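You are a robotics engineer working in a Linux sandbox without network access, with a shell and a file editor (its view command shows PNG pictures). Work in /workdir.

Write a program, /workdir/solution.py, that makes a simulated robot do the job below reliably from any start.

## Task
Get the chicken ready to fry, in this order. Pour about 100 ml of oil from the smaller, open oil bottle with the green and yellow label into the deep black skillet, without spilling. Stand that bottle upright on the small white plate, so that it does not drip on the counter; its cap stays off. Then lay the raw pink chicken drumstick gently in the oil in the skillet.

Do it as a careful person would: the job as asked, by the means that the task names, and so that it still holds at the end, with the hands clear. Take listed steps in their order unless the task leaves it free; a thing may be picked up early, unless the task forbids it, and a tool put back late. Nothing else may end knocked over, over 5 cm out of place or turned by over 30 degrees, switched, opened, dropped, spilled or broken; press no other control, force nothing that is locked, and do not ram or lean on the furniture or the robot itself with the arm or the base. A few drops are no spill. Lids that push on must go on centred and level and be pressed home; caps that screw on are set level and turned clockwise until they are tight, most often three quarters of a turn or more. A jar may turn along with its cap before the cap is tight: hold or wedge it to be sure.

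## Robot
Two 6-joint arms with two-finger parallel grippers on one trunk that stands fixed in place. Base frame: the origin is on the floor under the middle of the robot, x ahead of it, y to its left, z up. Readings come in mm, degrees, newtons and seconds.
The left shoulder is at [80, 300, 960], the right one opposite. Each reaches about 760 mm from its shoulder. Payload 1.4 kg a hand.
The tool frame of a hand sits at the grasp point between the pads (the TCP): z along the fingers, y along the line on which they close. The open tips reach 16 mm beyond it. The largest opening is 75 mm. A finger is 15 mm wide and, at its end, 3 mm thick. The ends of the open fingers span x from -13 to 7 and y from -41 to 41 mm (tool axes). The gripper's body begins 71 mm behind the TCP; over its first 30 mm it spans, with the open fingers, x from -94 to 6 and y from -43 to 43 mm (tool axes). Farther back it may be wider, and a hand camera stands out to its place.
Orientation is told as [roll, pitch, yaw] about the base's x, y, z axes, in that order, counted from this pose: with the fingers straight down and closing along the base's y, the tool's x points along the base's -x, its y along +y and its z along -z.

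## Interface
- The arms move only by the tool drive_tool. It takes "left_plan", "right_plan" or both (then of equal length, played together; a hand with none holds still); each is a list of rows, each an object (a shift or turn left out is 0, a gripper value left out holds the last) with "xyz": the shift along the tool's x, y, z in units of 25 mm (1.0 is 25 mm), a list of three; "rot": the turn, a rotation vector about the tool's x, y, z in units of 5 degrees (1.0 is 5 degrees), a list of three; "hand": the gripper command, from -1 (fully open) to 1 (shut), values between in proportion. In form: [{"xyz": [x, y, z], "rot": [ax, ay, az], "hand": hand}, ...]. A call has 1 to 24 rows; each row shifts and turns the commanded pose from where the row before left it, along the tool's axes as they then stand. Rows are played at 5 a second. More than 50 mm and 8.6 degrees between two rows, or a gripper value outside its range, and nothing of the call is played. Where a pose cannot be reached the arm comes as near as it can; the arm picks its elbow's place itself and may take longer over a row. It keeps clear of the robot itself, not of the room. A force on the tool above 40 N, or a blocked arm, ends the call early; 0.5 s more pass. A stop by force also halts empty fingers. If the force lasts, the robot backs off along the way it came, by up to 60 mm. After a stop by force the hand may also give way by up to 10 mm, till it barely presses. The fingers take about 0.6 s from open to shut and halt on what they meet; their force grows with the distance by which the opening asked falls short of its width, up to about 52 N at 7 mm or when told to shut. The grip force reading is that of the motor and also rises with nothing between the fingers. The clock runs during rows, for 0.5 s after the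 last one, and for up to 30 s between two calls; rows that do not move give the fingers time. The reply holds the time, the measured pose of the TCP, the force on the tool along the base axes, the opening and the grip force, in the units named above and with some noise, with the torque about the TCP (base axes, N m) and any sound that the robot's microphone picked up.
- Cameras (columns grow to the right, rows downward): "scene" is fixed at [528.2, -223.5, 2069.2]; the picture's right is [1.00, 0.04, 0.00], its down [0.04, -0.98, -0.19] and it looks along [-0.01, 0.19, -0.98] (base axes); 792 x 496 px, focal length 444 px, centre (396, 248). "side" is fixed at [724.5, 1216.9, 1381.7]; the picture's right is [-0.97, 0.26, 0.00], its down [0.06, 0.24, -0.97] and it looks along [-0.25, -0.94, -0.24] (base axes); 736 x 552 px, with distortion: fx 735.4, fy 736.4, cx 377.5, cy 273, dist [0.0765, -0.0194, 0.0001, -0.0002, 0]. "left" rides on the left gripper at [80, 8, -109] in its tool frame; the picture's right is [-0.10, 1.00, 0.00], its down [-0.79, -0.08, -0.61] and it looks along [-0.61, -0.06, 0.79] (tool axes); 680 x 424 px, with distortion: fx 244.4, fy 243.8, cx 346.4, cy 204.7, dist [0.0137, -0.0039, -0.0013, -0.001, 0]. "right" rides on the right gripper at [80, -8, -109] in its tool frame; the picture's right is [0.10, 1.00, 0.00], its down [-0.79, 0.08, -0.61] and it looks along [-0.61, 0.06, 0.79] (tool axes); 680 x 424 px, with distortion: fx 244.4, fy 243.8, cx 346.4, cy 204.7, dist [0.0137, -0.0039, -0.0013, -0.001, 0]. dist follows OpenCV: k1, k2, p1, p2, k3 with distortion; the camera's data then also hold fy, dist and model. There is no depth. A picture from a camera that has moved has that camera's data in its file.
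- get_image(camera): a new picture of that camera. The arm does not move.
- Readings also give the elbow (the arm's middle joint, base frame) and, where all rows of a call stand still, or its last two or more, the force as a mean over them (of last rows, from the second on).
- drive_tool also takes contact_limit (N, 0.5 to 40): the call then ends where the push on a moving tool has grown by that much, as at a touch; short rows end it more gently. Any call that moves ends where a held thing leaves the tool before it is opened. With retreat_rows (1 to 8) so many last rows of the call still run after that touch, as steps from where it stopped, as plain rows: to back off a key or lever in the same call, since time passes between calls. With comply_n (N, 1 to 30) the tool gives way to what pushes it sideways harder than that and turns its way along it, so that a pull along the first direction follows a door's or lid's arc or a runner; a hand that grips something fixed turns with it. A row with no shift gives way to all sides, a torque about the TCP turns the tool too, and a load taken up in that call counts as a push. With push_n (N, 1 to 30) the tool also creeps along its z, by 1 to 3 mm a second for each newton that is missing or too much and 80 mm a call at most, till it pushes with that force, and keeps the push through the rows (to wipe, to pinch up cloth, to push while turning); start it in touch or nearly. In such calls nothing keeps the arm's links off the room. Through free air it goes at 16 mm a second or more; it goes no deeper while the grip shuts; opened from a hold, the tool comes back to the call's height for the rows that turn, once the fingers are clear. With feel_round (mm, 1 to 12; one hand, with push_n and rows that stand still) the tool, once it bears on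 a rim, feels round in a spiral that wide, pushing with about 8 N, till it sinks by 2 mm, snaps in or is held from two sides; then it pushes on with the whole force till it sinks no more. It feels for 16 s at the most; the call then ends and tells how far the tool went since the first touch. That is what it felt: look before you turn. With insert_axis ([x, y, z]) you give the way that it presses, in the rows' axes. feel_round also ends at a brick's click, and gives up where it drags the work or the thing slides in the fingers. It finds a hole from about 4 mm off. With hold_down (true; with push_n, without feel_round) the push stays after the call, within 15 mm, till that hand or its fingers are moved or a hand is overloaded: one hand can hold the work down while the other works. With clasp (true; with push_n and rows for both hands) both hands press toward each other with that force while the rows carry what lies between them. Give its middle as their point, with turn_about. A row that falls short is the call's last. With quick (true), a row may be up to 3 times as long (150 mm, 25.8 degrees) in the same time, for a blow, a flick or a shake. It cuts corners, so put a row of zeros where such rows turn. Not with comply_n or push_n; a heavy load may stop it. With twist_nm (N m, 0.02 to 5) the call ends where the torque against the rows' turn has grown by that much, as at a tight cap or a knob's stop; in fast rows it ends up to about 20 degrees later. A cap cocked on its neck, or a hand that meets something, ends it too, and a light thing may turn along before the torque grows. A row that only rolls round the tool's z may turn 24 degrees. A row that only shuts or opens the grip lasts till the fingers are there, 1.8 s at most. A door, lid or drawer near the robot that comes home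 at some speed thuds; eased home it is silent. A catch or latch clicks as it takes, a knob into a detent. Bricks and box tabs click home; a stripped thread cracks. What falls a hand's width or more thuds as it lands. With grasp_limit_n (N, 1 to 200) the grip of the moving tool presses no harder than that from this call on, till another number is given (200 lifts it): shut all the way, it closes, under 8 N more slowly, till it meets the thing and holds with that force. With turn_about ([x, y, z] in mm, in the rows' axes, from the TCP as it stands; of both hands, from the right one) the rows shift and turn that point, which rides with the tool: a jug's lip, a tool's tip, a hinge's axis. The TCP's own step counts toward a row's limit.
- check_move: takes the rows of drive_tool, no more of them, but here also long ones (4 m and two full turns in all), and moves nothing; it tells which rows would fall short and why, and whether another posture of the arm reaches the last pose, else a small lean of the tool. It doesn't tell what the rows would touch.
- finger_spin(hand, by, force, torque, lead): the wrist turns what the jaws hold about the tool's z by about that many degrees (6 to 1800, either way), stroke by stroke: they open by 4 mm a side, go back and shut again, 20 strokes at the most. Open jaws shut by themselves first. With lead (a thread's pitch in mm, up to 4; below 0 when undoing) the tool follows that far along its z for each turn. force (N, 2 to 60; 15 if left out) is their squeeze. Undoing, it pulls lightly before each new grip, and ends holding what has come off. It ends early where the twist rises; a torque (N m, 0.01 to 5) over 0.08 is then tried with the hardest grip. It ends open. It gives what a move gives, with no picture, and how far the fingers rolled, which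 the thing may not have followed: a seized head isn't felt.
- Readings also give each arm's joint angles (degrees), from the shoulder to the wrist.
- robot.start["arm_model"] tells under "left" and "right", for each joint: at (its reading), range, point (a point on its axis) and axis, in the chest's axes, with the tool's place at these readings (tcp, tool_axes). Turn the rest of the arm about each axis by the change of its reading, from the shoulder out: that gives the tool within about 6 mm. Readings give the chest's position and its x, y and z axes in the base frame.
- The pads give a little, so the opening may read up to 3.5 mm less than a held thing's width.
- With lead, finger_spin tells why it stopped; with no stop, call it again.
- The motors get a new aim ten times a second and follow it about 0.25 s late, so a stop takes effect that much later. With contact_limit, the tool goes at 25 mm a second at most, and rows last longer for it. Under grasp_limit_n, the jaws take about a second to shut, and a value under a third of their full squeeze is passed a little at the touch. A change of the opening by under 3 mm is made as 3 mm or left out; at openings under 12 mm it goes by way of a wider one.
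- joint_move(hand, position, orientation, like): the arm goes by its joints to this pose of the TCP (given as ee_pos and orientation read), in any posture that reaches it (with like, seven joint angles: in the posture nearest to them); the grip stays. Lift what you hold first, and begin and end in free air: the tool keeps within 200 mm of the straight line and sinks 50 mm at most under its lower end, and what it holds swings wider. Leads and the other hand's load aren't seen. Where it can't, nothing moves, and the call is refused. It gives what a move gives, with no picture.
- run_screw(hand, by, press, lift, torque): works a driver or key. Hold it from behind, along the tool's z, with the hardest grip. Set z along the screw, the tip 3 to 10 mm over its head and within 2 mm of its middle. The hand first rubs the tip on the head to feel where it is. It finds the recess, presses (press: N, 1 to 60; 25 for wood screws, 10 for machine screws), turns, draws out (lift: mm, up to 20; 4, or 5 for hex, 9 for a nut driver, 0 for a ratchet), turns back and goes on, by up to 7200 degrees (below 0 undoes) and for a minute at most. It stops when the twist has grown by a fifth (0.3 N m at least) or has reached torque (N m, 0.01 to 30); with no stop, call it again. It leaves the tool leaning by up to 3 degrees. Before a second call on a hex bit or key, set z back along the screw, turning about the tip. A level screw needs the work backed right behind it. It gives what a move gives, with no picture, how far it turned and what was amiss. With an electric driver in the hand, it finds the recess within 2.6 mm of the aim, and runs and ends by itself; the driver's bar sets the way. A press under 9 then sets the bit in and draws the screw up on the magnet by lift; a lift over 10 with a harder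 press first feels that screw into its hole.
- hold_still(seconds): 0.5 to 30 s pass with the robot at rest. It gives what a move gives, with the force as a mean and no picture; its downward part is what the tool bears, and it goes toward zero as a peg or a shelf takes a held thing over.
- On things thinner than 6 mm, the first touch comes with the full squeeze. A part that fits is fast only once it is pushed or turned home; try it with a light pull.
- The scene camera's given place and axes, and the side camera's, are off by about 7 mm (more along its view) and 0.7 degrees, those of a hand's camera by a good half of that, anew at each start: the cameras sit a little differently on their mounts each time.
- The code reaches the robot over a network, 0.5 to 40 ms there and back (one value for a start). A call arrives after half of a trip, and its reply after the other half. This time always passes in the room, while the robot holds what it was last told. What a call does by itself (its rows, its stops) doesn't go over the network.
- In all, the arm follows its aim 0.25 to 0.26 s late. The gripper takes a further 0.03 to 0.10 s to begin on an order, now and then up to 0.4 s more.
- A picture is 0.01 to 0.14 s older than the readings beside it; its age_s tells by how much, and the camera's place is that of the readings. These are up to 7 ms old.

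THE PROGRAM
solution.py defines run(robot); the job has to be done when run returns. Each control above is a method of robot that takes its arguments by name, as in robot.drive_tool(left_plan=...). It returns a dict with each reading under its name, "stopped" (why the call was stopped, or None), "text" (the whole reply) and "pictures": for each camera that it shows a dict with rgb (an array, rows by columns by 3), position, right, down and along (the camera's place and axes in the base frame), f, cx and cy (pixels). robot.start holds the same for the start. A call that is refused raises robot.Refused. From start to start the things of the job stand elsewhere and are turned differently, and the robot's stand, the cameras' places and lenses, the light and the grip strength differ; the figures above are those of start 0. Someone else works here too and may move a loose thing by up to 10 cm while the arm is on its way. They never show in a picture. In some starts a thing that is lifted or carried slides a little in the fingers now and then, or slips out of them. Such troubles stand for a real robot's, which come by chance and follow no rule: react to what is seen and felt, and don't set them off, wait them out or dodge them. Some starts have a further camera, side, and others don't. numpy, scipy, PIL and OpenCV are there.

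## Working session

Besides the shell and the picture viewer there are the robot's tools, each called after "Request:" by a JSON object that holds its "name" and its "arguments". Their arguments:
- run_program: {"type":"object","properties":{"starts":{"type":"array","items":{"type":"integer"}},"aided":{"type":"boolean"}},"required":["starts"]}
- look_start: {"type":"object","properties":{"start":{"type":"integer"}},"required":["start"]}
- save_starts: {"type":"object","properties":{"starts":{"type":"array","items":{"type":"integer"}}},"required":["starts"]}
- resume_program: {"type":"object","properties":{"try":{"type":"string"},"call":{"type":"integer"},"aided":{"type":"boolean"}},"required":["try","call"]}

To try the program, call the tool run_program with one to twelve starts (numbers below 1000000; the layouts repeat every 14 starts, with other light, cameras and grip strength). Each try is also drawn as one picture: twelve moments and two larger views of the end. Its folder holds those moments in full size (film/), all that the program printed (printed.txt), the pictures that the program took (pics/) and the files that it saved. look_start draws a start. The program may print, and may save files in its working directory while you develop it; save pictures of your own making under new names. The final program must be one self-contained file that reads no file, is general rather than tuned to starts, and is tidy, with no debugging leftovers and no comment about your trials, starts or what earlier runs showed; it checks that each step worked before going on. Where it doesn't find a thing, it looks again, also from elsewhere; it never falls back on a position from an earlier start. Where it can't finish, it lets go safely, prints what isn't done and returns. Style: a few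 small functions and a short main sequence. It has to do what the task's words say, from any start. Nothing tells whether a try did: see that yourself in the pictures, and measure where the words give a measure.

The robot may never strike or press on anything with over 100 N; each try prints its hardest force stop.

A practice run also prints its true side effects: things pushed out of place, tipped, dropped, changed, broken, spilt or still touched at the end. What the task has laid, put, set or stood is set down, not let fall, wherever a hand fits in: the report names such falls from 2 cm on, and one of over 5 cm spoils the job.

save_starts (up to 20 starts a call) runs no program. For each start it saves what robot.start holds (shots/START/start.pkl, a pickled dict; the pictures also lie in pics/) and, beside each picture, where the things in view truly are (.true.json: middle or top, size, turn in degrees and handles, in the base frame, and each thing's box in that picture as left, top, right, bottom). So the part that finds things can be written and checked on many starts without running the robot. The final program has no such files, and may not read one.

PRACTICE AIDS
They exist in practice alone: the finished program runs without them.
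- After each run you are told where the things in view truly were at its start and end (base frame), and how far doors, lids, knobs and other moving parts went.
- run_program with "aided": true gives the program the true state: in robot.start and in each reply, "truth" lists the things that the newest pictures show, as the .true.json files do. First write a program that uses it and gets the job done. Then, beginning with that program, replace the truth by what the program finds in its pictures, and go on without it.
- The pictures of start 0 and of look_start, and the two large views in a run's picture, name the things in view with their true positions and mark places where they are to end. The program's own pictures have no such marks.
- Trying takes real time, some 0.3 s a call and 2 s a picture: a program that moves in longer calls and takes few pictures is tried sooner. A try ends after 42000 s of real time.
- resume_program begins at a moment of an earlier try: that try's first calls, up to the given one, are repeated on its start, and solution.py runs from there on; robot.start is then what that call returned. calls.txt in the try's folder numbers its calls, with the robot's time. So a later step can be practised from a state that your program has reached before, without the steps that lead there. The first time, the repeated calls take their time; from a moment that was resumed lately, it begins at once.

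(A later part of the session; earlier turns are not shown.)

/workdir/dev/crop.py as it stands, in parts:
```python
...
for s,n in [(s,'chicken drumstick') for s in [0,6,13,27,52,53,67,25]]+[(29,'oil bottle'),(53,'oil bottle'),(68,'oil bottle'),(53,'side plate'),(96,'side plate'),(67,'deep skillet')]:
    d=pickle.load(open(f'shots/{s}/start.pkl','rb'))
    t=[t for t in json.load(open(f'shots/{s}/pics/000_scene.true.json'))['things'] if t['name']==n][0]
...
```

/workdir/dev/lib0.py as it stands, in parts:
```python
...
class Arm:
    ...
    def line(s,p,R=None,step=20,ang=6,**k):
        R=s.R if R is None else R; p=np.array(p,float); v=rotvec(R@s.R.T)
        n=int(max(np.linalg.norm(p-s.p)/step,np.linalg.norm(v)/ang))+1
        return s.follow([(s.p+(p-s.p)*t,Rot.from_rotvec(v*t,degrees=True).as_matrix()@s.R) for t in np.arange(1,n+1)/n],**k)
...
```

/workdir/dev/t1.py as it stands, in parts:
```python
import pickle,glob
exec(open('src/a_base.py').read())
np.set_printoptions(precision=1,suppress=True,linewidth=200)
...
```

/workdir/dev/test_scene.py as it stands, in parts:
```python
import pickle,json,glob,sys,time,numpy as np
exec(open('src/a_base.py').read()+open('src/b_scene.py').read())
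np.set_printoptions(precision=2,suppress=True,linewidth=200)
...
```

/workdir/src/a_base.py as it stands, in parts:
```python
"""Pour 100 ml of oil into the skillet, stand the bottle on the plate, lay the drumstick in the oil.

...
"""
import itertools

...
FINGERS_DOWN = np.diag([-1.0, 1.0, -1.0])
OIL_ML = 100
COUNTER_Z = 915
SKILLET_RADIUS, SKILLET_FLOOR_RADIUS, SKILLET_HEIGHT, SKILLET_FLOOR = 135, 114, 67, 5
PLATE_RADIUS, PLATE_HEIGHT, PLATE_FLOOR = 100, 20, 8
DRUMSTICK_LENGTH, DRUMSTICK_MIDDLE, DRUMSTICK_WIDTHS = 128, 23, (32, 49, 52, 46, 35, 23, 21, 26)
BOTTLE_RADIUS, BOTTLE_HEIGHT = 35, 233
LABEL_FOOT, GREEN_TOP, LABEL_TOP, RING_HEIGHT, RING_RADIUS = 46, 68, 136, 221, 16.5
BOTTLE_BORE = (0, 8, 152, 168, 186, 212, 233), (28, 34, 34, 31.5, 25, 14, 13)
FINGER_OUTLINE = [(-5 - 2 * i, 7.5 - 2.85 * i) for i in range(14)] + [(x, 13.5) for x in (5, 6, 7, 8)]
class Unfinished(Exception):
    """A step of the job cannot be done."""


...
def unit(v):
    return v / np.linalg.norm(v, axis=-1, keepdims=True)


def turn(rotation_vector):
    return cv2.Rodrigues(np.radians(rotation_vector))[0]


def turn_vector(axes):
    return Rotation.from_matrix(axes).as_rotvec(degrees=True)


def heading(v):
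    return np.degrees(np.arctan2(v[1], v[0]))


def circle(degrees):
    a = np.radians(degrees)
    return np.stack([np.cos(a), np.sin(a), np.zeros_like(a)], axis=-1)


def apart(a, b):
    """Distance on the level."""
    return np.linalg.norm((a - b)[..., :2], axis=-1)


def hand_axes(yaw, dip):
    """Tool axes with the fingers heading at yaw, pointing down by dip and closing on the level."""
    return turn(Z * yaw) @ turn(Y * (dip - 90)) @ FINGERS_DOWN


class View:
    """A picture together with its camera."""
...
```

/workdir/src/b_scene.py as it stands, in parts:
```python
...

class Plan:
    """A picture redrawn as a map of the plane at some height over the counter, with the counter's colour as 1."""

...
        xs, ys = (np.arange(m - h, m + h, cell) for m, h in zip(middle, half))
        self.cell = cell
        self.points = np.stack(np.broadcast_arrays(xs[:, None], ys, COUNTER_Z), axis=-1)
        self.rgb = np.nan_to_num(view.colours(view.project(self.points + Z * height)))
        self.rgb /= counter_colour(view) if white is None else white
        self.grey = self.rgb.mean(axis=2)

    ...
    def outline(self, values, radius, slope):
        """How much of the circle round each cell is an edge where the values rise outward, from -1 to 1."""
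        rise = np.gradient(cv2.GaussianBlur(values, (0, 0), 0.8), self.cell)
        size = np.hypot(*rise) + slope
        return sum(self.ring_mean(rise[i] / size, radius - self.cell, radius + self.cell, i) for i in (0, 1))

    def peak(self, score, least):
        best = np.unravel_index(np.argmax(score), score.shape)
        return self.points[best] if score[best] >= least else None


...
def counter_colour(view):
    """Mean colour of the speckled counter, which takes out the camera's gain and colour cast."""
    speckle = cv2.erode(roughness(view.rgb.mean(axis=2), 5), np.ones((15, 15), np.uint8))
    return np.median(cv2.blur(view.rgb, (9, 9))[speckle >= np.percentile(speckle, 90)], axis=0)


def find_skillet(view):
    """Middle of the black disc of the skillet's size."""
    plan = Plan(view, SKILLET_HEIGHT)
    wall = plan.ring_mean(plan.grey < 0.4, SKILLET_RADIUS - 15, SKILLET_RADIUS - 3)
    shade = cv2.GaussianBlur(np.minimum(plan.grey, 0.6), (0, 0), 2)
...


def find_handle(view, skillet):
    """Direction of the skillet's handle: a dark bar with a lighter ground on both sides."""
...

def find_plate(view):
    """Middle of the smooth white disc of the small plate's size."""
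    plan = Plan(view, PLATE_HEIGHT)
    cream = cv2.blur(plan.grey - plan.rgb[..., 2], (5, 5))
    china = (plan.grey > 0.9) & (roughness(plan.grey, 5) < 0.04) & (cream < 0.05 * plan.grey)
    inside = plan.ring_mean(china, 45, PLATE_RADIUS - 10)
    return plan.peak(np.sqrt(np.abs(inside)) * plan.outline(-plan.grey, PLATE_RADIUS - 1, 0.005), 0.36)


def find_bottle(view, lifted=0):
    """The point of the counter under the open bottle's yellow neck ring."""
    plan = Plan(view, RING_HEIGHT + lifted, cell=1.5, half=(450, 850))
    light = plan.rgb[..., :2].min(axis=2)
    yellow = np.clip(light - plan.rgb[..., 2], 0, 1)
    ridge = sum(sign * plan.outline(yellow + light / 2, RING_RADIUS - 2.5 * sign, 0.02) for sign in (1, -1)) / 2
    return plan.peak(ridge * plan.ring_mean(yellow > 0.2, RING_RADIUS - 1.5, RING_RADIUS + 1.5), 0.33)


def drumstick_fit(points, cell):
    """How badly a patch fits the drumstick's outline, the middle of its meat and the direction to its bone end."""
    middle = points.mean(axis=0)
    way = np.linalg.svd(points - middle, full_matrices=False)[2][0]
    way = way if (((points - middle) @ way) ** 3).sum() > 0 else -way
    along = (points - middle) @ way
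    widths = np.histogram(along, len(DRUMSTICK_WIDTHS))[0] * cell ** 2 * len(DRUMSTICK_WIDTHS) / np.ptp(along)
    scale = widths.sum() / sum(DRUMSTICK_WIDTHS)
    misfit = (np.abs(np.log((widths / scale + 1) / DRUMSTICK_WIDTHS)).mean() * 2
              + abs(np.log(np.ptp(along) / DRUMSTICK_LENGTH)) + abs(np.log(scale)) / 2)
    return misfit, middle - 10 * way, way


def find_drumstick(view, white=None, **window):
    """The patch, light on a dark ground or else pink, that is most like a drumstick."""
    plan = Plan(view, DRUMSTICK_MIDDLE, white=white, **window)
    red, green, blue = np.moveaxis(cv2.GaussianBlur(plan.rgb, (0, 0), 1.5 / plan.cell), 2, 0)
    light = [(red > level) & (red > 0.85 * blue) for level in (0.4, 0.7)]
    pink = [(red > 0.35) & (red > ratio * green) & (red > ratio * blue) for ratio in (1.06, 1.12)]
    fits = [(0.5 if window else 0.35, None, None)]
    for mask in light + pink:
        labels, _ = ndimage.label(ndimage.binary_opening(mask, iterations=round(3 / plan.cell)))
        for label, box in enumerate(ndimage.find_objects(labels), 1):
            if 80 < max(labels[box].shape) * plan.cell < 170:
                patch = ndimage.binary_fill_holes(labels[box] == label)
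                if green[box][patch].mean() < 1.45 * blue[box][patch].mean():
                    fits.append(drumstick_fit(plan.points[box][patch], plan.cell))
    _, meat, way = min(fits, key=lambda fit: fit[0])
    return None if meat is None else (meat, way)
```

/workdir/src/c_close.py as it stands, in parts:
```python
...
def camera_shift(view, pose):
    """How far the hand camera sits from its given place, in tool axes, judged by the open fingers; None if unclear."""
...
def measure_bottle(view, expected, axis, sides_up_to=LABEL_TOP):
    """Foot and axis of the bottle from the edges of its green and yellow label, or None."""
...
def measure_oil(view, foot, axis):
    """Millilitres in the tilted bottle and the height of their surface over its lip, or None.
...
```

View /workdir/dev/a.png

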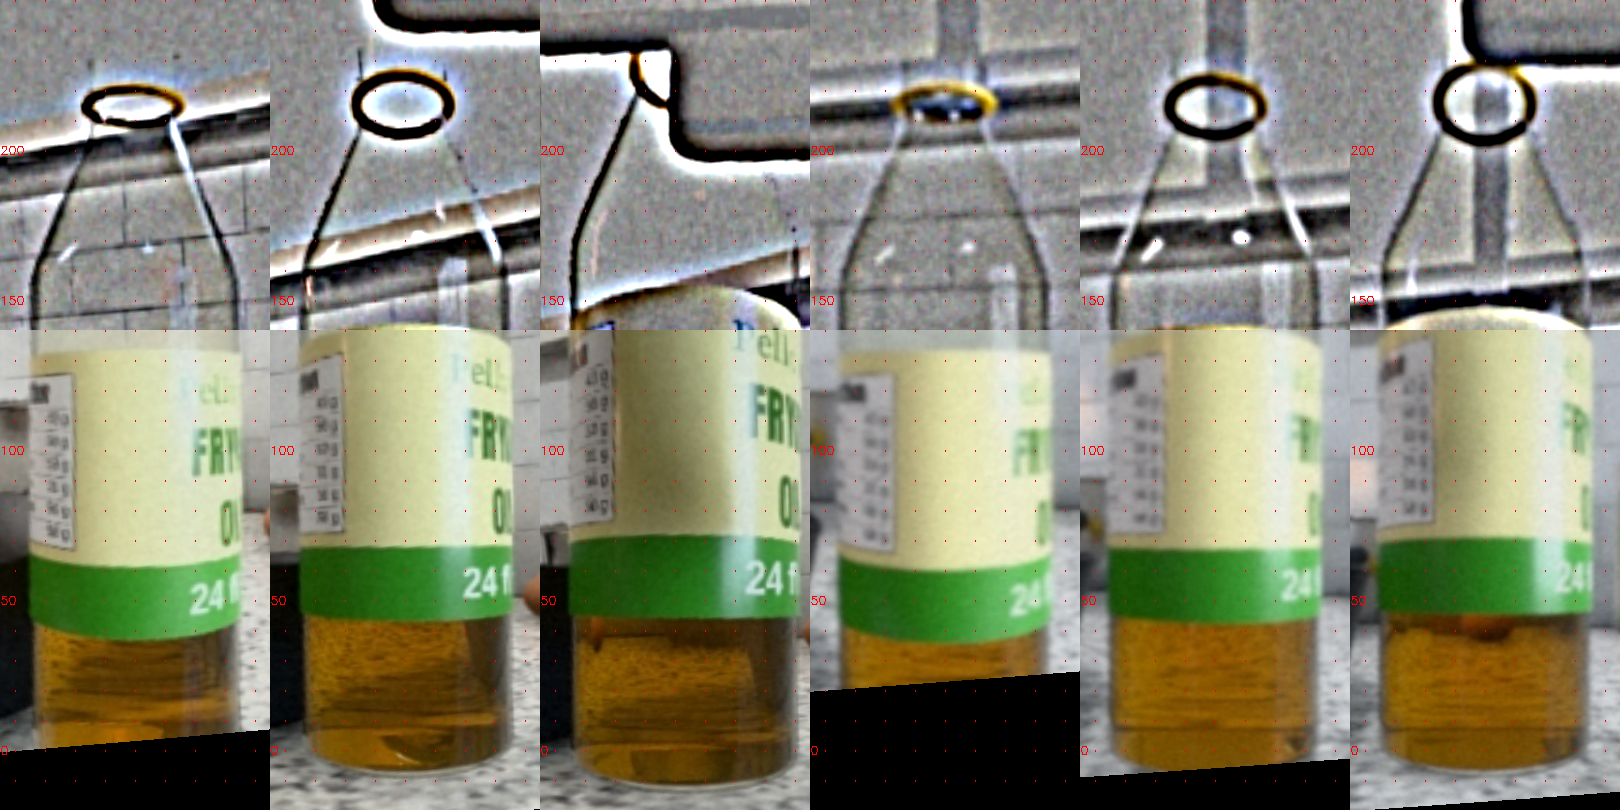

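```bash
cd /workdir; python3 - <<'E'
s=open('src/a_base.py').read()
s=s.replace("46, 68, 136, 221, 16.5","45, 66, 130, 214, 16").replace("(0, 8, 152, 168, 186, 212, 233), (28, 34, 34, 31.5, 25, 14, 13)","(0, 6, 150, 160, 177, 205, 233), (28, 33.4, 33.4, 32, 26, 13.2, 13)")
s=s.replace('''    """A step of the job cannot be done."""
''','''    """The job cannot be carried on."""


class Again(Exception):
    """A step went amiss and has to be begun anew."""
''')
open('src/a_base.py','w').write(s)
s=open('src/b_scene.py').read()
s=s.replace('''    def __init__(self, view, height, cell=2.5, middle=(450, 0), half=(550, 950), white=None):
        xs, ys = (np.arange(m - h, m + h, cell) for m, h in zip(middle, half))
''','''    def __init__(self, view, height, near, cell=2.5):
        middle, half = ((450, 0), (550, 950)) if near is None else (near, (280, 280))
        xs, ys = (np.arange(m - h, m + h, cell) for m, h in zip(middle, half))
''').replace('''height)))
        self.rgb /= counter_colour(view) if white is None else white
''','''height))) / counter_colour(view)
''')
s=s.replace("def find_skillet(view):","def find_skillet(view, near=None):").replace("Plan(view, SKILLET_HEIGHT)","Plan(view, SKILLET_HEIGHT, near)")
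s=s.replace("def find_plate(view):","def find_plate(view, near=None):").replace("Plan(view, PLATE_HEIGHT)","Plan(view, PLATE_HEIGHT, near)")
s=s.replace("def find_bottle(view, lifted=0):","def find_bottle(view, near=None, lifted=0):").replace("lifted, cell=1.5, half=(450, 850))","lifted, near, cell=1.5)")
s=s.replace("def find_drumstick(view, white=None, **window):","def find_drumstick(view, near=None):").replace("Plan(view, DRUMSTICK_MIDDLE, white=white, **window)","Plan(view, DRUMSTICK_MIDDLE, near, cell=2 if near is None else 1)").replace("0.5 if window else 0.35, None, None","0.35 if near is None else 0.5, None")
s=s.replace("return self.points[best] if score","return Thing(self.points[best]) if score")
s=s.replace("""    return plan.peak(wall * plan.outline(shade, SKILLET_RADIUS, 0.005), 0.42)""","""    skillet = plan.peak(wall * plan.outline(shade, SKILLET_RADIUS, 0.005), 0.42)
    return skillet and Thing(skillet.place, find_handle(view, skillet.place))""")
s=s.replace("return misfit, middle - 10 * way, way","return misfit, Thing(middle - 10 * way, way, np.ptp(points @ np.cross(Z, way)))").replace("outline, the middle of its meat and the direction to its bone end.","outline; the middle of its meat, the way to its bone and its width.")
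s=s.replace("""    _, meat, way = min(fits, key=lambda fit: fit[0])
    return None if meat is None else (meat, way)""","""    return min(fits, key=lambda fit: fit[0])[1]""")
s=s.replace("class Plan:","""Thing = collections.namedtuple("Thing", "place way width", defaults=(None, None))


class Plan:""")
s+='''FINDERS = {"skillet": find_skillet, "plate": find_plate, "bottle": find_bottle, "drumstick": find_drumstick}


'''
open('src/b_scene.py','w').write(s)
E
sed -i 's/^import itertools/import collections\nimport itertools/' src/a_base.py
cat > src/d_arm.py <<'E'
# ---------------------------------------------------------------- the arms

# Joints: base yaw, shoulder, elbow and wrist pitch (each from the line of the link before), wrist yaw, roll.
JOINT_LOW, JOINT_HIGH = np.array([[-140, -84, 16, -85, -85, -114], [140, 114, 158, 85, 85, 114]])
SHOULDER_OUT, UPPER_ARM, FOREARM, WRIST_LINK = 20, 264, 252.2, 74
WRIST_TO_TCP = np.array([44, 0, 166.3])
TUCKED = np.array([0, -58, 116, 47, 0, 0.0])

# Balls (x, y, z, radius) in tool axes that cover the open hand; the first FINGER_BALLS are the fingers' ends.
HAND_BALLS = np.array([(x, y * sign, z, radius) for x, y, z, radius in
                       [(-1, 39, 9, 7), (-6, 42, -10, 12), (-5, 50, -35, 12), (-32, 42, -35, 12),
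                        (-5, 54, -62, 14), (-40, 48, -65, 16), (-78, 42, -70, 16), (-10, 20, -75, 18)]
                       for sign in (-1, 1)]
                      + [(-76, 0, -92, 20), (-44, 0, -110, 33), (-44, 0, -140, 33), (-44, 0, -170, 42),
                         (86, 0, -126, 21), (55, 0, -126, 13), (25, 0, -126, 13)], float)
FINGER_BALLS = 4
BALL_RADII = np.r_[HAND_BALLS[:, 3], 36, 38, 36, 36, 36, 45]


def segment_distance(points, start, end):
    along = np.clip((points - start) @ (end - start) / np.sum((end - start) ** 2), 0, 1)
    return np.linalg.norm(points - start - along[..., None] * (end - start), axis=-1)


def eased(count):
    return (1 - np.cos(np.pi * np.arange(1, count + 1) / count)) / 2


class Arm:
    """One arm. Its soft joints leave the pose that is read apart from the aim that was commanded."""

    def __init__(self, robot, name):
        self.robot, self.name = robot, name
        self.side = 1 if name == "left" else -1
        self.base = np.array([60, 300 * self.side, 960.0])
        self.camera_shift = None
        self.read(robot.start)
        self.aim = self.pose

    def read(self, reply):
        self.place = np.array(reply[self.name + "_ee_pos"])
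        self.axes = Rotation.from_euler("xyz", reply[self.name + "_orientation"], degrees=True).as_matrix() @ FINGERS_DOWN
        self.pose = self.place, self.axes
        self.opening = reply[self.name + "_grip_width"]

    def joints_for(self, places, axes):
        """Joint angles for any number of poses; a pose beyond reach gets an elbow below its range."""
        wrist = places - axes @ WRIST_TO_TCP - self.base
        yaw = np.arctan2(wrist[..., 1], wrist[..., 0])
        out = circle(np.degrees(yaw))
        ahead, aside = (np.einsum("...i,...ij->...j", v, axes) for v in (out, np.cross(Z, out)))
        pitch = (np.arctan2(ahead[..., 2], axes[..., 2, 2]) + 1) % (2 * np.pi) - 1
        reach = apart(wrist, 0) - SHOULDER_OUT - WRIST_LINK * np.sin(pitch)
        rise = wrist[..., 2] - WRIST_LINK * np.cos(pitch)
        cosine = (reach ** 2 + rise ** 2 - UPPER_ARM ** 2 - FOREARM ** 2) / (2 * UPPER_ARM * FOREARM)
        elbow = np.arccos(np.clip(cosine, -1, 1)) - np.maximum(cosine - 1, 0)
        shoulder = np.arctan2(reach, rise) - np.arctan2(FOREARM * np.sin(elbow), UPPER_ARM + FOREARM * np.cos(elbow))
        return np.degrees(np.stack([yaw, shoulder, elbow, pitch - shoulder - elbow,
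                                    np.arcsin(np.clip(-aside[..., 2], -1, 1)), np.arctan2(aside[..., 0], aside[..., 1])], -1))

    def posture(self, joints):
        """TCP places, tool axes and the middles of the covering balls for rows of joint angles."""
        yaw, pitches = joints[:, 0], np.cumsum(joints[:, 1:4], axis=1)
        upper, fore, link = (Rotation.from_euler("ZY", np.c_[yaw, p], degrees=True).as_matrix() for p in pitches.T)
        axes = link @ Rotation.from_euler("XZ", joints[:, 4:], degrees=True).as_matrix()
        elbow = self.base + SHOULDER_OUT * circle(yaw) + upper @ Z * UPPER_ARM
        wrist = elbow + fore @ Z * FOREARM + link @ Z * WRIST_LINK
        places = wrist + axes @ WRIST_TO_TCP
        hand = places[:, None] + HAND_BALLS[:, :3] @ axes.transpose(0, 2, 1)
        links = [wrist - link @ X * 55] + [elbow + fore @ (Z * FOREARM * t - X * 15) for t in np.linspace(1, 0, 5)]
        return places, axes, np.concatenate([hand, np.stack(links, axis=1)], axis=1)

    def balls(self):
        return self.posture(self.joints_for(*self.pose)[None])[2][0]

    def look(self):
        view = View(self.robot.get_image(camera=self.name)["pictures"][self.name])
        if self.camera_shift is None and self.opening > 74:
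            self.camera_shift = camera_shift(view, self.pose)
        if self.camera_shift is not None:
            view.place += self.axes @ self.camera_shift
        return view

    def wait(self, seconds):
        self.read(self.robot.hold_still(seconds=seconds))

    def drive(self, rows, **options):
        reply = self.robot.drive_tool(**{self.name + "_plan": rows}, **options)
        self.read(reply)
        if reply["stopped"] or "out of reach" in reply["text"]:
            self.aim = self.pose
        if reply["stopped"]:
            raise Again(f"the {self.name} arm was stopped: {reply['stopped']}")

    def command(self, aims):
        for first in range(0, len(aims), 24):
            rows = []
            for place, axes in aims[first:first + 24]:
                rows.append({"xyz": ((place - self.aim[0]) @ self.aim[1] / 25).tolist(),
                             "rot": (turn_vector(self.aim[1].T @ axes) / 5).tolist()})
                self.aim = place, axes
            self.drive(rows)

    def glide(self, place, axes, speed=120):
        """Take the aim to a pose, on an arc round the arm's base, at no more than speed mm a second."""
        start, start_axes = self.aim
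        sweep = heading(place - self.base) - heading(start - self.base)
        shift = turn(-Z * sweep) @ (place - self.base) - (start - self.base)
        twist = turn_vector(turn(-Z * sweep) @ axes @ start_axes.T)
        rows = max(8 * np.linalg.norm(place - start) / speed, (np.linalg.norm(twist) + abs(sweep)) / 4.5)
        self.command([(self.base + turn(Z * sweep * t) @ (start - self.base + shift * t),
                       turn(Z * sweep * t) @ turn(twist * t) @ start_axes) for t in eased(int(rows) + 1)])

    def move(self, place, axes, speed=120, within=None):
        """Bring the pose that is read to the one given, making up for the sag; with within, correct it that closely."""
        for _ in range(4):
            self.glide(self.aim[0] + place - self.place, self.aim[1] @ self.axes.T @ axes, speed)
            if within is None or (np.linalg.norm(place - self.place) < within
                                  and np.linalg.norm(turn_vector(axes @ self.axes.T)) < 1 + within / 8):
                return
            if np.linalg.norm(self.aim[0] - self.place) > 90:
                raise Again(f"the {self.name} arm does not follow")

    def close(self, force):
        self.drive([{"hand": 1}] + [{}] * 4, grasp_limit_n=force)

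    def open(self):
        self.drive([{"hand": -1}, {}])


class Room:
    """Where the things are, as the scene camera last showed them, and how near the arms come to them."""

    def __init__(self, robot):
        self.robot = robot
        self.arms = [Arm(robot, "right"), Arm(robot, "left")]
        self.seen = {}
        self.shift = np.zeros(3)

    def __getitem__(self, name):
        """The place of a thing, corrected by what a hand has last learnt about the scene camera's error."""
        return self.seen[name].place + self.shift

    def view(self, camera="scene"):
        return View(self.robot.get_image(camera=camera)["pictures"][camera])

    def watch(self, *names):
        """Look again, and begin the step anew if one of these things shows up elsewhere."""
        view, moved = self.view(), []
        for name in names:
            thing = FINDERS[name](view, self.seen[name].place)
            if thing and apart(thing.place, self.seen[name].place) > 18:
                self.seen[name] = thing
                moved.append(name)
        if moved:
            raise Again(f"the {' and the '.join(moved)} moved")
        return view

    def clearance(self, arm, joints, floor=40, reaching=None):
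        """For rows of joint angles, the least gap between the arm and all but what its fingers are reaching for."""
        balls = arm.posture(joints)[2]
        other = next(a for a in self.arms if a is not arm).balls()[FINGER_BALLS::2]
        elbow = balls[:, -1:]
        own = np.min([np.linalg.norm(balls - arm.base - (elbow - arm.base) * t, axis=2) for t in (-0.15, 0, 0.3, 0.6)], axis=0)
        own[:, len(HAND_BALLS):] = np.inf
        ground = balls[..., 2] - COUNTER_Z - floor
        if reaching:
            ground[:, :2 * FINGER_BALLS] = np.inf
        gaps = [ground, own - 35, apart(balls, X * -20) - 40,
                (np.linalg.norm(balls[:, :, None] - other, axis=3) - BALL_RADII[FINGER_BALLS::2]).min(axis=2) - 20]
        if "skillet" in self.seen:
            skillet, handle = self["skillet"], self.seen["skillet"].way
            section = np.stack([apart(balls, skillet), balls[..., 2] - COUNTER_Z], axis=-1)
            wall = np.array([[SKILLET_FLOOR_RADIUS, 0], [SKILLET_RADIUS, SKILLET_HEIGHT]])
            gaps += [segment_distance(section, *wall),
                     segment_distance(balls, skillet + 140 * handle + 60 * Z, skillet + 320 * handle + 84 * Z) - 13]
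        if "bottle" in self.seen and reaching != "bottle":
            gaps.append(segment_distance(balls, self["bottle"], self["bottle"] + 210 * Z) - BOTTLE_RADIUS)
        return (np.min(gaps, axis=0) - BALL_RADII).min(axis=1)

    def ease(self, arm, courses, **options):
        """For each list of poses, how much room it leaves to the things around and the joints' ends; under 0 is none."""
        places, axes = (np.array([[pose[i] for pose in course] for course in courses]) for i in (0, 1))
        joints = arm.joints_for(places, axes).reshape(-1, 6)
        slack = 2 * np.minimum(joints - JOINT_LOW, JOINT_HIGH - joints).min(axis=1)
        slack += 10 * (slack > 0)
        return np.minimum(slack, self.clearance(arm, joints, **options)).reshape(len(courses), -1).min(axis=1)

    def route(self, arm, goal):
        """Rows of joint angles that lead to the goal, straight or bowed so as to keep clear of things."""
        start = arm.joints_for(*arm.pose)
        low, high = np.minimum(JOINT_LOW, start), np.maximum(JOINT_HIGH, start)

        def bowed(bow, t):
            return np.clip(start + np.outer(t, goal - start) + np.outer(4 * t * (1 - t), bow), low, high)

        def cost(bow):
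            joints = bowed(bow, np.linspace(0, 1, 24))
            behind = np.abs(arm.joints_for(*arm.posture(joints)[:2]) - joints).max() > 1
            return (np.maximum(45 - self.clearance(arm, joints, floor), 0) ** 2).sum() + bow @ bow / 4 + 1e6 * behind

        floor = min(40, (arm.balls()[:, 2] - BALL_RADII).min() - COUNTER_Z - 15)
        bows = np.random.default_rng(0).normal(size=(120, 6)) * np.linspace(0, 25, 120)[:, None]
        bow = min(bows, key=cost)
        for count in itertools.count(2):
            joints = bowed(bow, np.r_[0, eased(count)])
            places, axes, _ = arm.posture(joints)
            if (np.linalg.norm(np.diff(places, axis=0), axis=1).max() < 35
                    and np.linalg.norm(turn_vector(axes[1:] @ axes[:-1].transpose(0, 2, 1)), axis=1).max() < 7):
                gaps = self.clearance(arm, joints, floor)
                if gaps.min() < min(0, gaps[0] - 3):
                    raise Again(f"no clear way for the {arm.name} arm")
                return list(zip(places, axes))

    def travel(self, arm, goal, watching=()):
        """Take the empty hand to these joint angles, with an eye on the things named."""
        poses = self.route(arm, goal)
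        arm.glide(*poses[0])
        leg = []
        for pose in poses[1:]:
            leg.append(pose)
            if pose is poses[-1] or (watching and np.linalg.norm(pose[0] - arm.place) > 110):
                arm.command(leg)
                leg = []
                if watching:
                    self.watch(*watching)
        if np.linalg.norm(poses[-1][0] - arm.place) > 25:
            raise Again(f"the {arm.name} arm did not arrive")

    def park(self, arm, outward=10):
        """Tuck the arm in, out of the scene camera's way."""
        if arm.place[2] < COUNTER_Z + 80:
            arm.move(arm.place * (X + Y) + Z * (COUNTER_Z + 95), arm.axes)
        self.travel(arm, TUCKED + np.eye(6)[0] * outward * arm.side)

    def survey(self, *names):
        """Find these things afresh, if need be with the arms turned elsewhere and through the other cameras."""
        missing = list(names)
        for outward in (None, 60, -20):
            if outward is not None:
                for arm in self.arms:
                    self.park(arm, outward)
            view = self.view()
            for name in list(missing):
                thing = FINDERS[name](view)
                if thing:
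                    self.seen[name] = thing
                    missing.remove(name)
            if not missing:
                return
        raise Unfinished(f"cannot find the {' and the '.join(missing)}")


E
cat > src/e_job.py <<'E'
# ---------------------------------------------------------------- steps that both things share

def attempt(step, *arguments, times=5):
    for _ in range(times):
        try:
            return step(*arguments)
        except Again as trouble:
            print(f"{step.__name__}: {trouble}")
    raise Unfinished(f"{step.__name__} failed {times} times")


def choose(room, arms, options, course, liking, plenty=30, **clearance):
    """The arm and option whose course(arm, *option), a list of poses, is roomy and best liked."""
    ease = np.array([room.ease(arm, [course(arm, *option) for option in options], **clearance) for arm in arms])
    merit = np.where(ease > 0, np.minimum(ease, plenty) + [liking(*option) for option in options] + ease / 100, -np.inf)
    best_arm, best_option = np.unravel_index(np.argmax(merit), merit.shape)
    if ease[best_arm, best_option] <= 0:
        raise Unfinished(f"no arm has room for the {course.__name__}")
    return arms[best_arm], options[best_option]


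def set_down(arm, place, axes):
    """Let the counter take over what the hand holds, which is to touch down near this pose."""
    arm.move(place + 18 * Z, axes, speed=70, within=5)
    arm.glide(place - 4 * Z, axes, speed=25)
    for _ in range(9):
        height = arm.place[2]
        if height - arm.aim[0][2] > 12:
            break
        arm.glide(arm.aim[0] - 5 * Z, axes, speed=20)
        if height - arm.place[2] < 2 and arm.place[2] - arm.aim[0][2] > 7:
            break
    else:
        raise Again("nothing bears the load")
    arm.glide(arm.place - 2 * Z, arm.axes, speed=30)


# ---------------------------------------------------------------- the oil

GRIP_HEIGHT, GRIP_DIP, GRIP_FORCE = 92, 20, 30
STAND_OFF, CARRY_LIFT = 105, 100
BOTTLE_IN_HAND = hand_axes(0, GRIP_DIP).T @ Z


def level_way(axes):
    return unit(axes[:, 2] * (X + Y))


def choose_side_grip(room, arms, foot, slack=(0,)):
    """The arm, the spot and the tool axes with which to grip an upright bottle whose foot is at, or slack short of, foot."""
    def spot(arm, short):
        return foot - short * circle(heading(foot - arm.base))

    def grip_on_the_bottle(arm, swing, short):
        axes = hand_axes(heading(foot - arm.base) + swing, GRIP_DIP)
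        return [(spot(arm, short) + Z * (GRIP_HEIGHT + up) - level_way(axes) * back, axes)
                for back, up in [(STAND_OFF, 25), (60, 8), (30, 8), (0, 8), (0, CARRY_LIFT + 30)]]

    options = list(itertools.product(range(-60, 61, 5), slack))
    arm, (swing, short) = choose(room, arms, options, grip_on_the_bottle, lambda swing, short: -abs(swing) / 6 - short / 2,
                                 floor=5, reaching="bottle")
    return arm, spot(arm, short), hand_axes(heading(foot - arm.base) + swing, GRIP_DIP)


class Oil:
    """The bottle's part of the job."""

    def __init__(self, room):
        self.room = room
        self.arm = None
        self.first_ml, self.poured_ml = None, 0

    def face(self, foot, axes):
        """Look at the standing bottle: its foot as the arm reads it, and the hand's pose square round its body."""
        seen = measure_bottle(self.arm.look(), foot, Z)
        if seen is None or seen[1][2] < np.cos(np.radians(12)):
            raise Again("the hand camera shows no upright bottle")
        foot, axis = seen
        return foot, (foot + GRIP_HEIGHT * axis, turn(np.degrees(np.cross(Z, axis))) @ axes)

    def take(self):
        room = self.room
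        if self.arm:
            self.withdraw()
        room.survey("skillet", "plate", "bottle")
        arm, foot, axes = choose_side_grip(room, room.arms, room["bottle"])
        way = level_way(axes)
        room.travel(arm, arm.joints_for(foot + Z * (GRIP_HEIGHT + 35) - way * STAND_OFF, axes), ("bottle", "skillet"))
        self.arm = arm
        first, (place, square) = self.face(foot, axes)
        if apart(first, foot) > 55:
            raise Again("the bottle is not where it stood")
        room.shift = (first - room.seen["bottle"].place) * (X + Y)
        for back in (60, 36, 34, 32, 30):
            arm.move(place - way * back, square, speed=70, within=3)
            foot, (place, square) = self.face(first, axes)
            if apart(foot, first) > 20:
                raise Again("the bottle moved")
            if back < 40 and abs((place - arm.place) @ square[:, 1]) < 1:
                break
        arm.move(place + way * 2, square, speed=35, within=4)
        arm.close(GRIP_FORCE)
        if not 55 < arm.opening < 72:
            raise Again("the fingers missed the bottle")
        self.level = turn(-Z * heading(way)) @ square
        self.counter_z = foot[2]
        del room.seen["bottle"]
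        self.lift(unit((foot - room["skillet"]) * (X + Y)) * 10)
        self.held()

    def upright(self, yaw):
        return turn(Z * yaw) @ self.level

    def lift(self, shift=0):
        arm = self.arm
        place = arm.place * (X + Y) + Z * (self.counter_z + GRIP_HEIGHT + CARRY_LIFT) + shift
        arm.move(place, self.upright(heading(arm.axes[:, 2])), speed=80, within=10)

    def held(self):
        """A picture of the bottle in the hand, its foot and its axis."""
        arm = self.arm
        for _ in range(3):
            axis, view = arm.axes @ BOTTLE_IN_HAND, arm.look()
            seen = measure_bottle(view, arm.place - GRIP_HEIGHT * axis, axis, GRIP_HEIGHT - 8)
            if seen and arm.opening > 55:
                return view, *seen
        raise Unfinished("the bottle is not in the hand")

    def plan_pour(self):
        """The hand's pose for each tilt, with the mouth coming down over the skillet and the camera under the oil line."""
        skillet = self.room["skillet"]

        def pose(tilt, side, swing, short, height):
            yaw = heading(skillet - self.arm.base) + swing
            toward = side * circle(yaw + 90)
            place = skillet - toward * (BOTTLE_HEIGHT - GRIP_HEIGHT + 15) - circle(yaw) * short
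            height = np.interp(tilt, (35, 75), (GRIP_HEIGHT + CARRY_LIFT + 10, height))
            spin = 12.5 * side - 3.3 * self.arm.side
            return place + Z * height, turn(np.cross(Z, toward) * tilt) @ hand_axes(yaw - spin, GRIP_DIP)

        def pouring(_, *option):
            poses = [pose(tilt, *option) for tilt in (0, 35, 60, 75, 85, 100)]
            return poses + [(place + 30 * Z, axes) for place, axes in poses[::2]]

        def liking(side, swing, short, height):
            return -abs(swing) / 12 - short / 5 - height / 2.5 - apart(pose(0, side, swing, short, height)[0], self.arm.place) / 50

        options = list(itertools.product((1, -1), range(-50, 51, 10), (0, 20, 40), range(150, 201, 10)))
        option = choose(self.room, [self.arm], options, pouring, liking, plenty=22, floor=25)[1]
        return lambda tilt: (pose(tilt, *option)[0] + Z * (self.counter_z - COUNTER_Z), pose(tilt, *option)[1])

    def carry_to_skillet(self):
        tilted = self.plan_pour()
        self.arm.move(*tilted(0), within=10)
        self.room.watch("skillet")
        return tilted

    def pour(self):
        arm = self.arm
        tilted = attempt(self.carry_to_skillet)
        for tilt in (35, 66):
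            arm.move(*tilted(tilt), within=10)
        try:
            while tilt < 95:
                arm.wait(1.5)
                oil = measure_oil(*self.held())
                if oil and oil[1] > -7:
                    break
                tilt += np.clip((-3 - oil[1]) / 2.6, 1, 7) if oil else 2
                arm.move(*tilted(tilt))
            else:
                raise Unfinished("cannot see the oil in the bottle")
            self.first_ml = left = oil[0]
            while self.poured_ml < OIL_ML - 8:
                while self.first_ml - left < OIL_ML - 4:
                    tilt += np.clip((9.5 - oil[1]) / 3, 0.2, 3)
                    if tilt > 110:
                        raise Unfinished("the oil does not run")
                    arm.move(*tilted(tilt))
                    arm.wait(0.5)
                    oil = measure_oil(*self.held()) or oil
                    left = oil[0]
                tilt -= 5
                arm.move(*tilted(tilt))
                arm.wait(3)
                oil = measure_oil(*self.held()) or oil
                left = oil[0]
                self.poured_ml = self.first_ml - left
        finally:
            for tilt in (70, 35, 0):
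                arm.move(*tilted(tilt))

    def carry_to_plate(self):
        room, arm = self.room, self.arm
        self.lift()
        _, spot, axes = choose_side_grip(room, [arm], room["plate"] + PLATE_FLOOR * Z, (0, 10, 20))
        arm.move(spot * (X + Y) + Z * arm.place[2], self.upright(heading(axes[:, 2])), within=10)
        room.watch("plate", "skillet")
        return spot, axes

    def stand_on_plate(self):
        room, arm = self.room, self.arm
        spot, axes = attempt(self.carry_to_plate)
        _, foot, axis = self.held()
        righting = turn(np.degrees(np.cross(axis, self.upright(heading(axes[:, 2])) @ BOTTLE_IN_HAND)))
        spot = spot + Z * (self.counter_z - COUNTER_Z)
        set_down(arm, spot + righting @ (arm.place - foot), righting @ arm.axes)
        arm.open()
        foot, (place, square) = self.face(spot, axes)
        arm.move(arm.place + square[:, 1] * ((place - arm.place) @ square[:, 1]), arm.axes)
        room.seen["bottle"] = Thing(room.seen["plate"].place)
        self.withdraw()
        room.survey("bottle", "plate")
        print("bottle off centre", room["bottle"] - room["plate"])

    def withdraw(self):
        arm = self.arm
        arm.open()
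        arm.move(arm.place - level_way(arm.axes) * 40 + Z * 4, arm.axes, speed=40)
        arm.move(arm.place - level_way(arm.axes) * 55 + Z * 25, arm.axes)
        self.arm = None
        self.room.park(arm)


# ---------------------------------------------------------------- the chicken

MEAT_FORCE, HOVER, MEAT_LIFT = 5.5, 75, 95


def meat_axes(yaw, dip, lean):
    return turn(circle(yaw) * lean) @ hand_axes(yaw, dip)


class Chicken:
    """The drumstick's part of the job."""

    def __init__(self, room):
        self.room = room
        self.arm = None

    def plan_laying(self, arm, dip, lean, bone):
        """The roomiest pose at which the drumstick, with its bone turned so far from the hand's yaw, lies in the skillet."""
        skillet, poses, merits = self.room["skillet"], [], []
        out = heading(skillet - arm.base)
        for swing in range(-90, 91, 15):
            axes = meat_axes(out + swing, dip, lean)
            for ahead, aside in itertools.product(range(-60, 61, 15), (-30, 0, 30)):
                place = skillet + turn(Z * out) @ [ahead, aside, DRUMSTICK_MIDDLE]
                ends = apart(place + np.outer((-42, 90), circle(out + swing + bone)), skillet).max()
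                if ends < SKILLET_FLOOR_RADIUS - 10:
                    poses.append((place, axes))
                    merits.append(SKILLET_FLOOR_RADIUS + 5 - ends)
        ease = self.room.ease(arm, [[(place + Z * up, axes) for up in (0, 30, 60, MEAT_LIFT + 10)] for place, axes in poses],
                              floor=0, reaching="drumstick")
        merits = np.minimum(ease, merits) + np.array(merits) / 20
        return merits.max(), poses[np.argmax(merits)]

    def plan_grip(self):
        room = self.room
        place, yaw = room["drumstick"] + DRUMSTICK_MIDDLE * Z, heading(room.seen["drumstick"].way)
        options = list(itertools.product(range(40, 91, 5), (0, -12, 12, -24, 24), (0, 180)))
        grips = []
        for arm in room.arms:
            ease = room.ease(arm, [[(place + Z * up, meat_axes(yaw - bone, dip, lean)) for up in (0, 40, MEAT_LIFT + 10)]
                                   for dip, lean, bone in options], floor=20, reaching="drumstick")
            grips += [(min(e, 25) - abs(option[1]) / 2 + option[0] / 20, e, arm, option) for e, option in zip(ease, options) if e > 0]
        best = None
        for merit, ease, arm, option in sorted(grips, key=lambda grip: -grip[0]):
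            if best and merit < best[0]:
                break
            laying = self.plan_laying(arm, *option)[0]
            merit -= max(0, min(ease, 25) - laying)
            if laying > 0 and (best is None or merit > best[0]):
                best = merit, arm, option
        if best is None:
            raise Unfinished("no arm can bring the drumstick to the skillet")
        return best[1:]

    def sight(self, expected):
        """The meat's middle as the arm reads it, with its distance judged by its width, and the bone's heading."""
        view = self.arm.look()
        lower = expected[2] - COUNTER_Z - DRUMSTICK_MIDDLE
        view.place -= Z * lower
        thing = find_drumstick(view, expected)
        if thing is None or apart(thing.place, expected) > 70:
            raise Again("the hand camera does not show the drumstick where it lay")
        scale = np.clip(DRUMSTICK_WIDTH / thing.width, 0.85, 1.15)
        return view.place + Z * lower + (thing.place + Z * DRUMSTICK_MIDDLE - view.place) * scale, heading(thing.way)

    def take(self):
        room = self.room
        if self.arm:
            self.withdraw()
        room.survey("skillet", "drumstick")
        arm, self.grip = self.plan_grip()
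        dip, lean, bone = self.grip
        place, axes = room["drumstick"] + DRUMSTICK_MIDDLE * Z, meat_axes(heading(room.seen["drumstick"].way) - bone, dip, lean)
        self.arm = arm
        room.travel(arm, arm.joints_for(place + Z * MEAT_LIFT, axes))
        for up in (HOVER, 45):
            place, yaw = self.sight(place)
            axes = meat_axes(yaw - bone, dip, lean)
            arm.move(place + Z * up, axes, speed=80, within=4)
        room.shift = (place - room.seen["drumstick"].place) * (X + Y)
        arm.move(place - Z * 2, axes, speed=50)
        arm.close(MEAT_FORCE)
        self.height = arm.place[2]
        self.check_grip()
        arm.move(arm.place + Z * MEAT_LIFT, axes, speed=80, within=8)
        self.check_grip()

    def check_grip(self):
        if not 25 < self.arm.opening < 62:
            raise Again("the drumstick is not in the fingers")

    def carry_to_skillet(self):
        place, axes = self.plan_laying(self.arm, *self.grip)[1]
        place = place * (X + Y) + Z * self.height
        self.arm.move(place + Z * MEAT_LIFT, axes, within=6)
        self.room.watch("skillet")
        return place, axes

    def lay(self):
        self.take()
        set_down(self.arm, *attempt(self.carry_to_skillet))
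        self.withdraw()
        self.room.survey("skillet", "drumstick")
        print("drumstick off centre", self.room["drumstick"] - self.room["skillet"])

    def withdraw(self):
        arm = self.arm
        arm.open()
        if arm.place[2] < COUNTER_Z + 100:
            arm.move(arm.place * (X + Y) + Z * (COUNTER_Z + DRUMSTICK_MIDDLE + MEAT_LIFT), arm.axes, speed=70)
        self.arm = None
        self.room.park(arm)


def run(robot):
    room = Room(robot)
    for arm in room.arms:
        room.park(arm)
    oil, chicken = Oil(room), Chicken(room)
    attempt(oil.take)
    oil.pour()
    print("poured", oil.poured_ml)
    oil.stand_on_plate()
    attempt(chicken.lay)
E
sed -i 's/^DRUMSTICK_LENGTH, DRUMSTICK_MIDDLE, DRUMSTICK_WIDTHS = 128, 23, \(.*\)$/DRUMSTICK_LENGTH, DRUMSTICK_WIDTH, DRUMSTICK_MIDDLE = 128, 53, 23\nDRUMSTICK_WIDTHS = \1/' src/a_base.py
python3 - <<'E'
s=open('/workdir/src/d_arm.py').read()
s=s.replace("""        self.seen = {}
        self.shift""","""        first = View(robot.start["pictures"]["scene"])
        self.seen = {name: thing for name, find in FINDERS.items() if (thing := find(first))}
        self.shift""")
open('/workdir/src/d_arm.py','w').write(s)
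E
cat > dev/test_plan.py <<'E'
import pickle,glob,time,types,sys
exec(''.join(open(f).read() for f in sorted(glob.glob('src/*.py'))))
np.set_printoptions(precision=0,suppress=True,linewidth=200)
ch=choose
def choose(room,arms,options,course,liking,plenty=30,**k):
    a,o=ch(room,arms,options,course,liking,plenty,**k); print('|',course.__name__[:4],a.name[0],o,'%.0f'%room.ease(a,[course(a,*o)],**k)[0],end=' '); return a,o
def put(a,p,R): a.place,a.axes=p,R; a.pose=a.aim=(p,R)
def go(room,a,q):
    P=room.route(a,q); J=np.array([a.joints_for(*p) for p in P]); g=room.clearance(a,J,0); print('<%d %.0f/%.0f>'%(len(P),g[0],g.min()),end=''); put(a,*P[-1])
for s in range(14):
    t=time.time();room=Room(types.SimpleNamespace(start=pickle.load(open(f'shots/{s}/start.pkl','rb')))); print(s,end=' ')
    try:
        for a in room.arms:
            if a.place[2]<995: put(a,a.place*(X+Y)+Z*1010,a.axes)
            go(room,a,TUCKED+np.eye(6)[0]*10*a.side)
        a,foot,axes=choose_side_grip(room,room.arms,room['bottle']); go(room,a,a.joints_for(foot+Z*127-level_way(axes)*STAND_OFF,axes))
        put(a,foot+Z*192,axes); del room.seen['bottle']
        o=Oil(room);o.arm=a;o.counter_z=915;o.plan_pour()
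        _,foot,axes=choose_side_grip(room,[a],room['plate']+8*Z,(0,10,20)); room.seen['bottle']=room.seen['plate']
        put(a,foot+Z*121-level_way(axes)*95,axes); go(room,a,TUCKED+np.eye(6)[0]*10*a.side)
        c=Chicken(room); a,g=c.plan_grip(); m,(p,R)=c.plan_laying(a,*g); print('|',a.name[0],g,'%.0f'%m,p-room['skillet'],round(heading(R[:,2])),end='')
        go(room,a,a.joints_for(room['drumstick']+Z*118,meat_axes(heading(room.seen['drumstick'].way)-g[2],*g[:2])))
        put(a,p+Z*95,R); go(room,a,TUCKED+np.eye(6)[0]*10*a.side)
    except (Again,Unfinished) as e: print('!!',e,end='')
    print(' %.1fs'%(time.time()-t))
print(a.posture(TUCKED[None])[0],a.posture(TUCKED[None])[2][0,[19,20,-1]])
E
python3 dev/test_plan.py
```

```text
0 <18 79/79><19 79/79>| grip r (0, 0) 36 <14 91/61>| pour r (-1, 10, 0, 170) 24 | grip r (0, 0) 44 <11 53/53>| l (50, 0, 0) 26 [-41.  19.  23.] -25<13 91/91><22 83/80> 2.3s
1 <19 102/91><18 85/85>| grip r (0, 0) 31 <14 91/62>| pour r (-1, 0, 0, 170) 24 | grip r (0, 0) 44 <11 53/53>| l (50, 0, 0) 26 [-38.  24.  23.] -33<11 91/91><23 83/78> 2.2s
2 <18 79/79><19 79/79>| grip r (0, 0) 36 <15 91/62>| pour r (1, -20, 40, 170) 19 | grip r (0, 0) 44 <12 53/53>| l (45, 12, 0) 16 [-30.  45.  23.] -26<13 91/91><24 74/74> 2.7s
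3 <19 103/91><18 84/84>| grip r (0, 0) 25 <14 91/61>| pour r (-1, 0, 0, 170) 24 | grip r (0, 0) 44 <12 53/53>| l (50, 0, 0) 26 [-37.  25.  23.] -34<11 91/91><23 83/77> 2.2s
4 <18 79/79><18 79/79>| grip r (0, 0) 34 <20 91/62>| pour r (-1, 10, 0, 170) 24 | grip r (0, 0) 44 <12 53/53>| l (50, 0, 0) 26 [-41.  19.  23.] -25<13 91/91><22 83/80> 2.1s
5 <18 79/79><19 79/79>| grip r (0, 0) 24 <18 91/61>| pour r (-1, 20, 0, 170) 21 | grip r (0, 0) 44 <13 53/52>| l (50, 0, 0) 26 [-42.  16.  23.] -21<14 91/91><20 83/80> 2.1s
6 <18 79/79><18 79/79>| grip r (0, 0) 24 <16 91/61>| pour r (-1, 10, 0, 170) 24 | grip r (0, 0) 44 <14 53/53>| l (50, 0, 0) 26 [-41.  19.  23.] -25<14 91/91><22 83/80> 2.1s
7 <18 59/59><19 79/79>| grip r (0, 0) 36 <13 91/61>| pour r (-1, 10, 0, 170) 24 | grip r (0, 0) 44 <13 53/53>| l (50, 0, 0) 18 [-40.  20.  23.] -26<14 91/91><23 83/81> 2.2s
8 <18 79/79><18 79/79>| grip r (0, 0) 24 <18 91/62>| pour r (1, -20, 20, 180) 23 | grip r (0, 0) 44 <13 53/53>| l (50, 0, 0) 26 [-42.  16.  23.] -21<15 91/91><21 83/81> 2.0s
9 <19 103/91><18 84/84>| grip r (0, 0) 24 <16 91/61>| pour r (-1, 0, 0, 170) 24 | grip r (0, 0) 44 <13 53/52>| l (55, 0, 0) 27 [-40.  21.  23.] -28<11 91/91><20 84/78> 1.9s
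10 <19 29/29><18 79/79>| grip r (0, 0) 36 <13 91/59>| pour r (-1, 10, 0, 170) 24 | grip r (0, 0) 44 <11 53/53>| l (50, 0, 0) 26 [-40.  20.  23.] -26<14 91/91><23 83/81> 1.9s
11 <18 79/79><19 75/64>| grip l (15, 0) 24 <13 91/51>| pour l (1, 0, 0, 170) 24 | grip l (0, 20) 31 <18 70/70>| l (60, 0, 0) 32 [-42. -16.  23.] 20<15 91/81><12 84/83> 1.8s
12 <27 28/28><18 84/84>| grip r (0, 0) 24 <14 91/44>| pour r (-1, 0, 0, 170) 24 | grip r (5, 0) 32 <28 35/27>| r (60, 24, 0) 25 [-31.  44.  23.] 14<21 91/88><13 75/75> 1.8s
13 <19 79/79><18 79/79>!! no arm has room for the grip_on_the_bottle 0.8s
[[ 291.  300. 1129.]] [[ 138.  300. 1215.]
 [ 147.  300. 1078.]
 [-152.  300. 1113.]]
```

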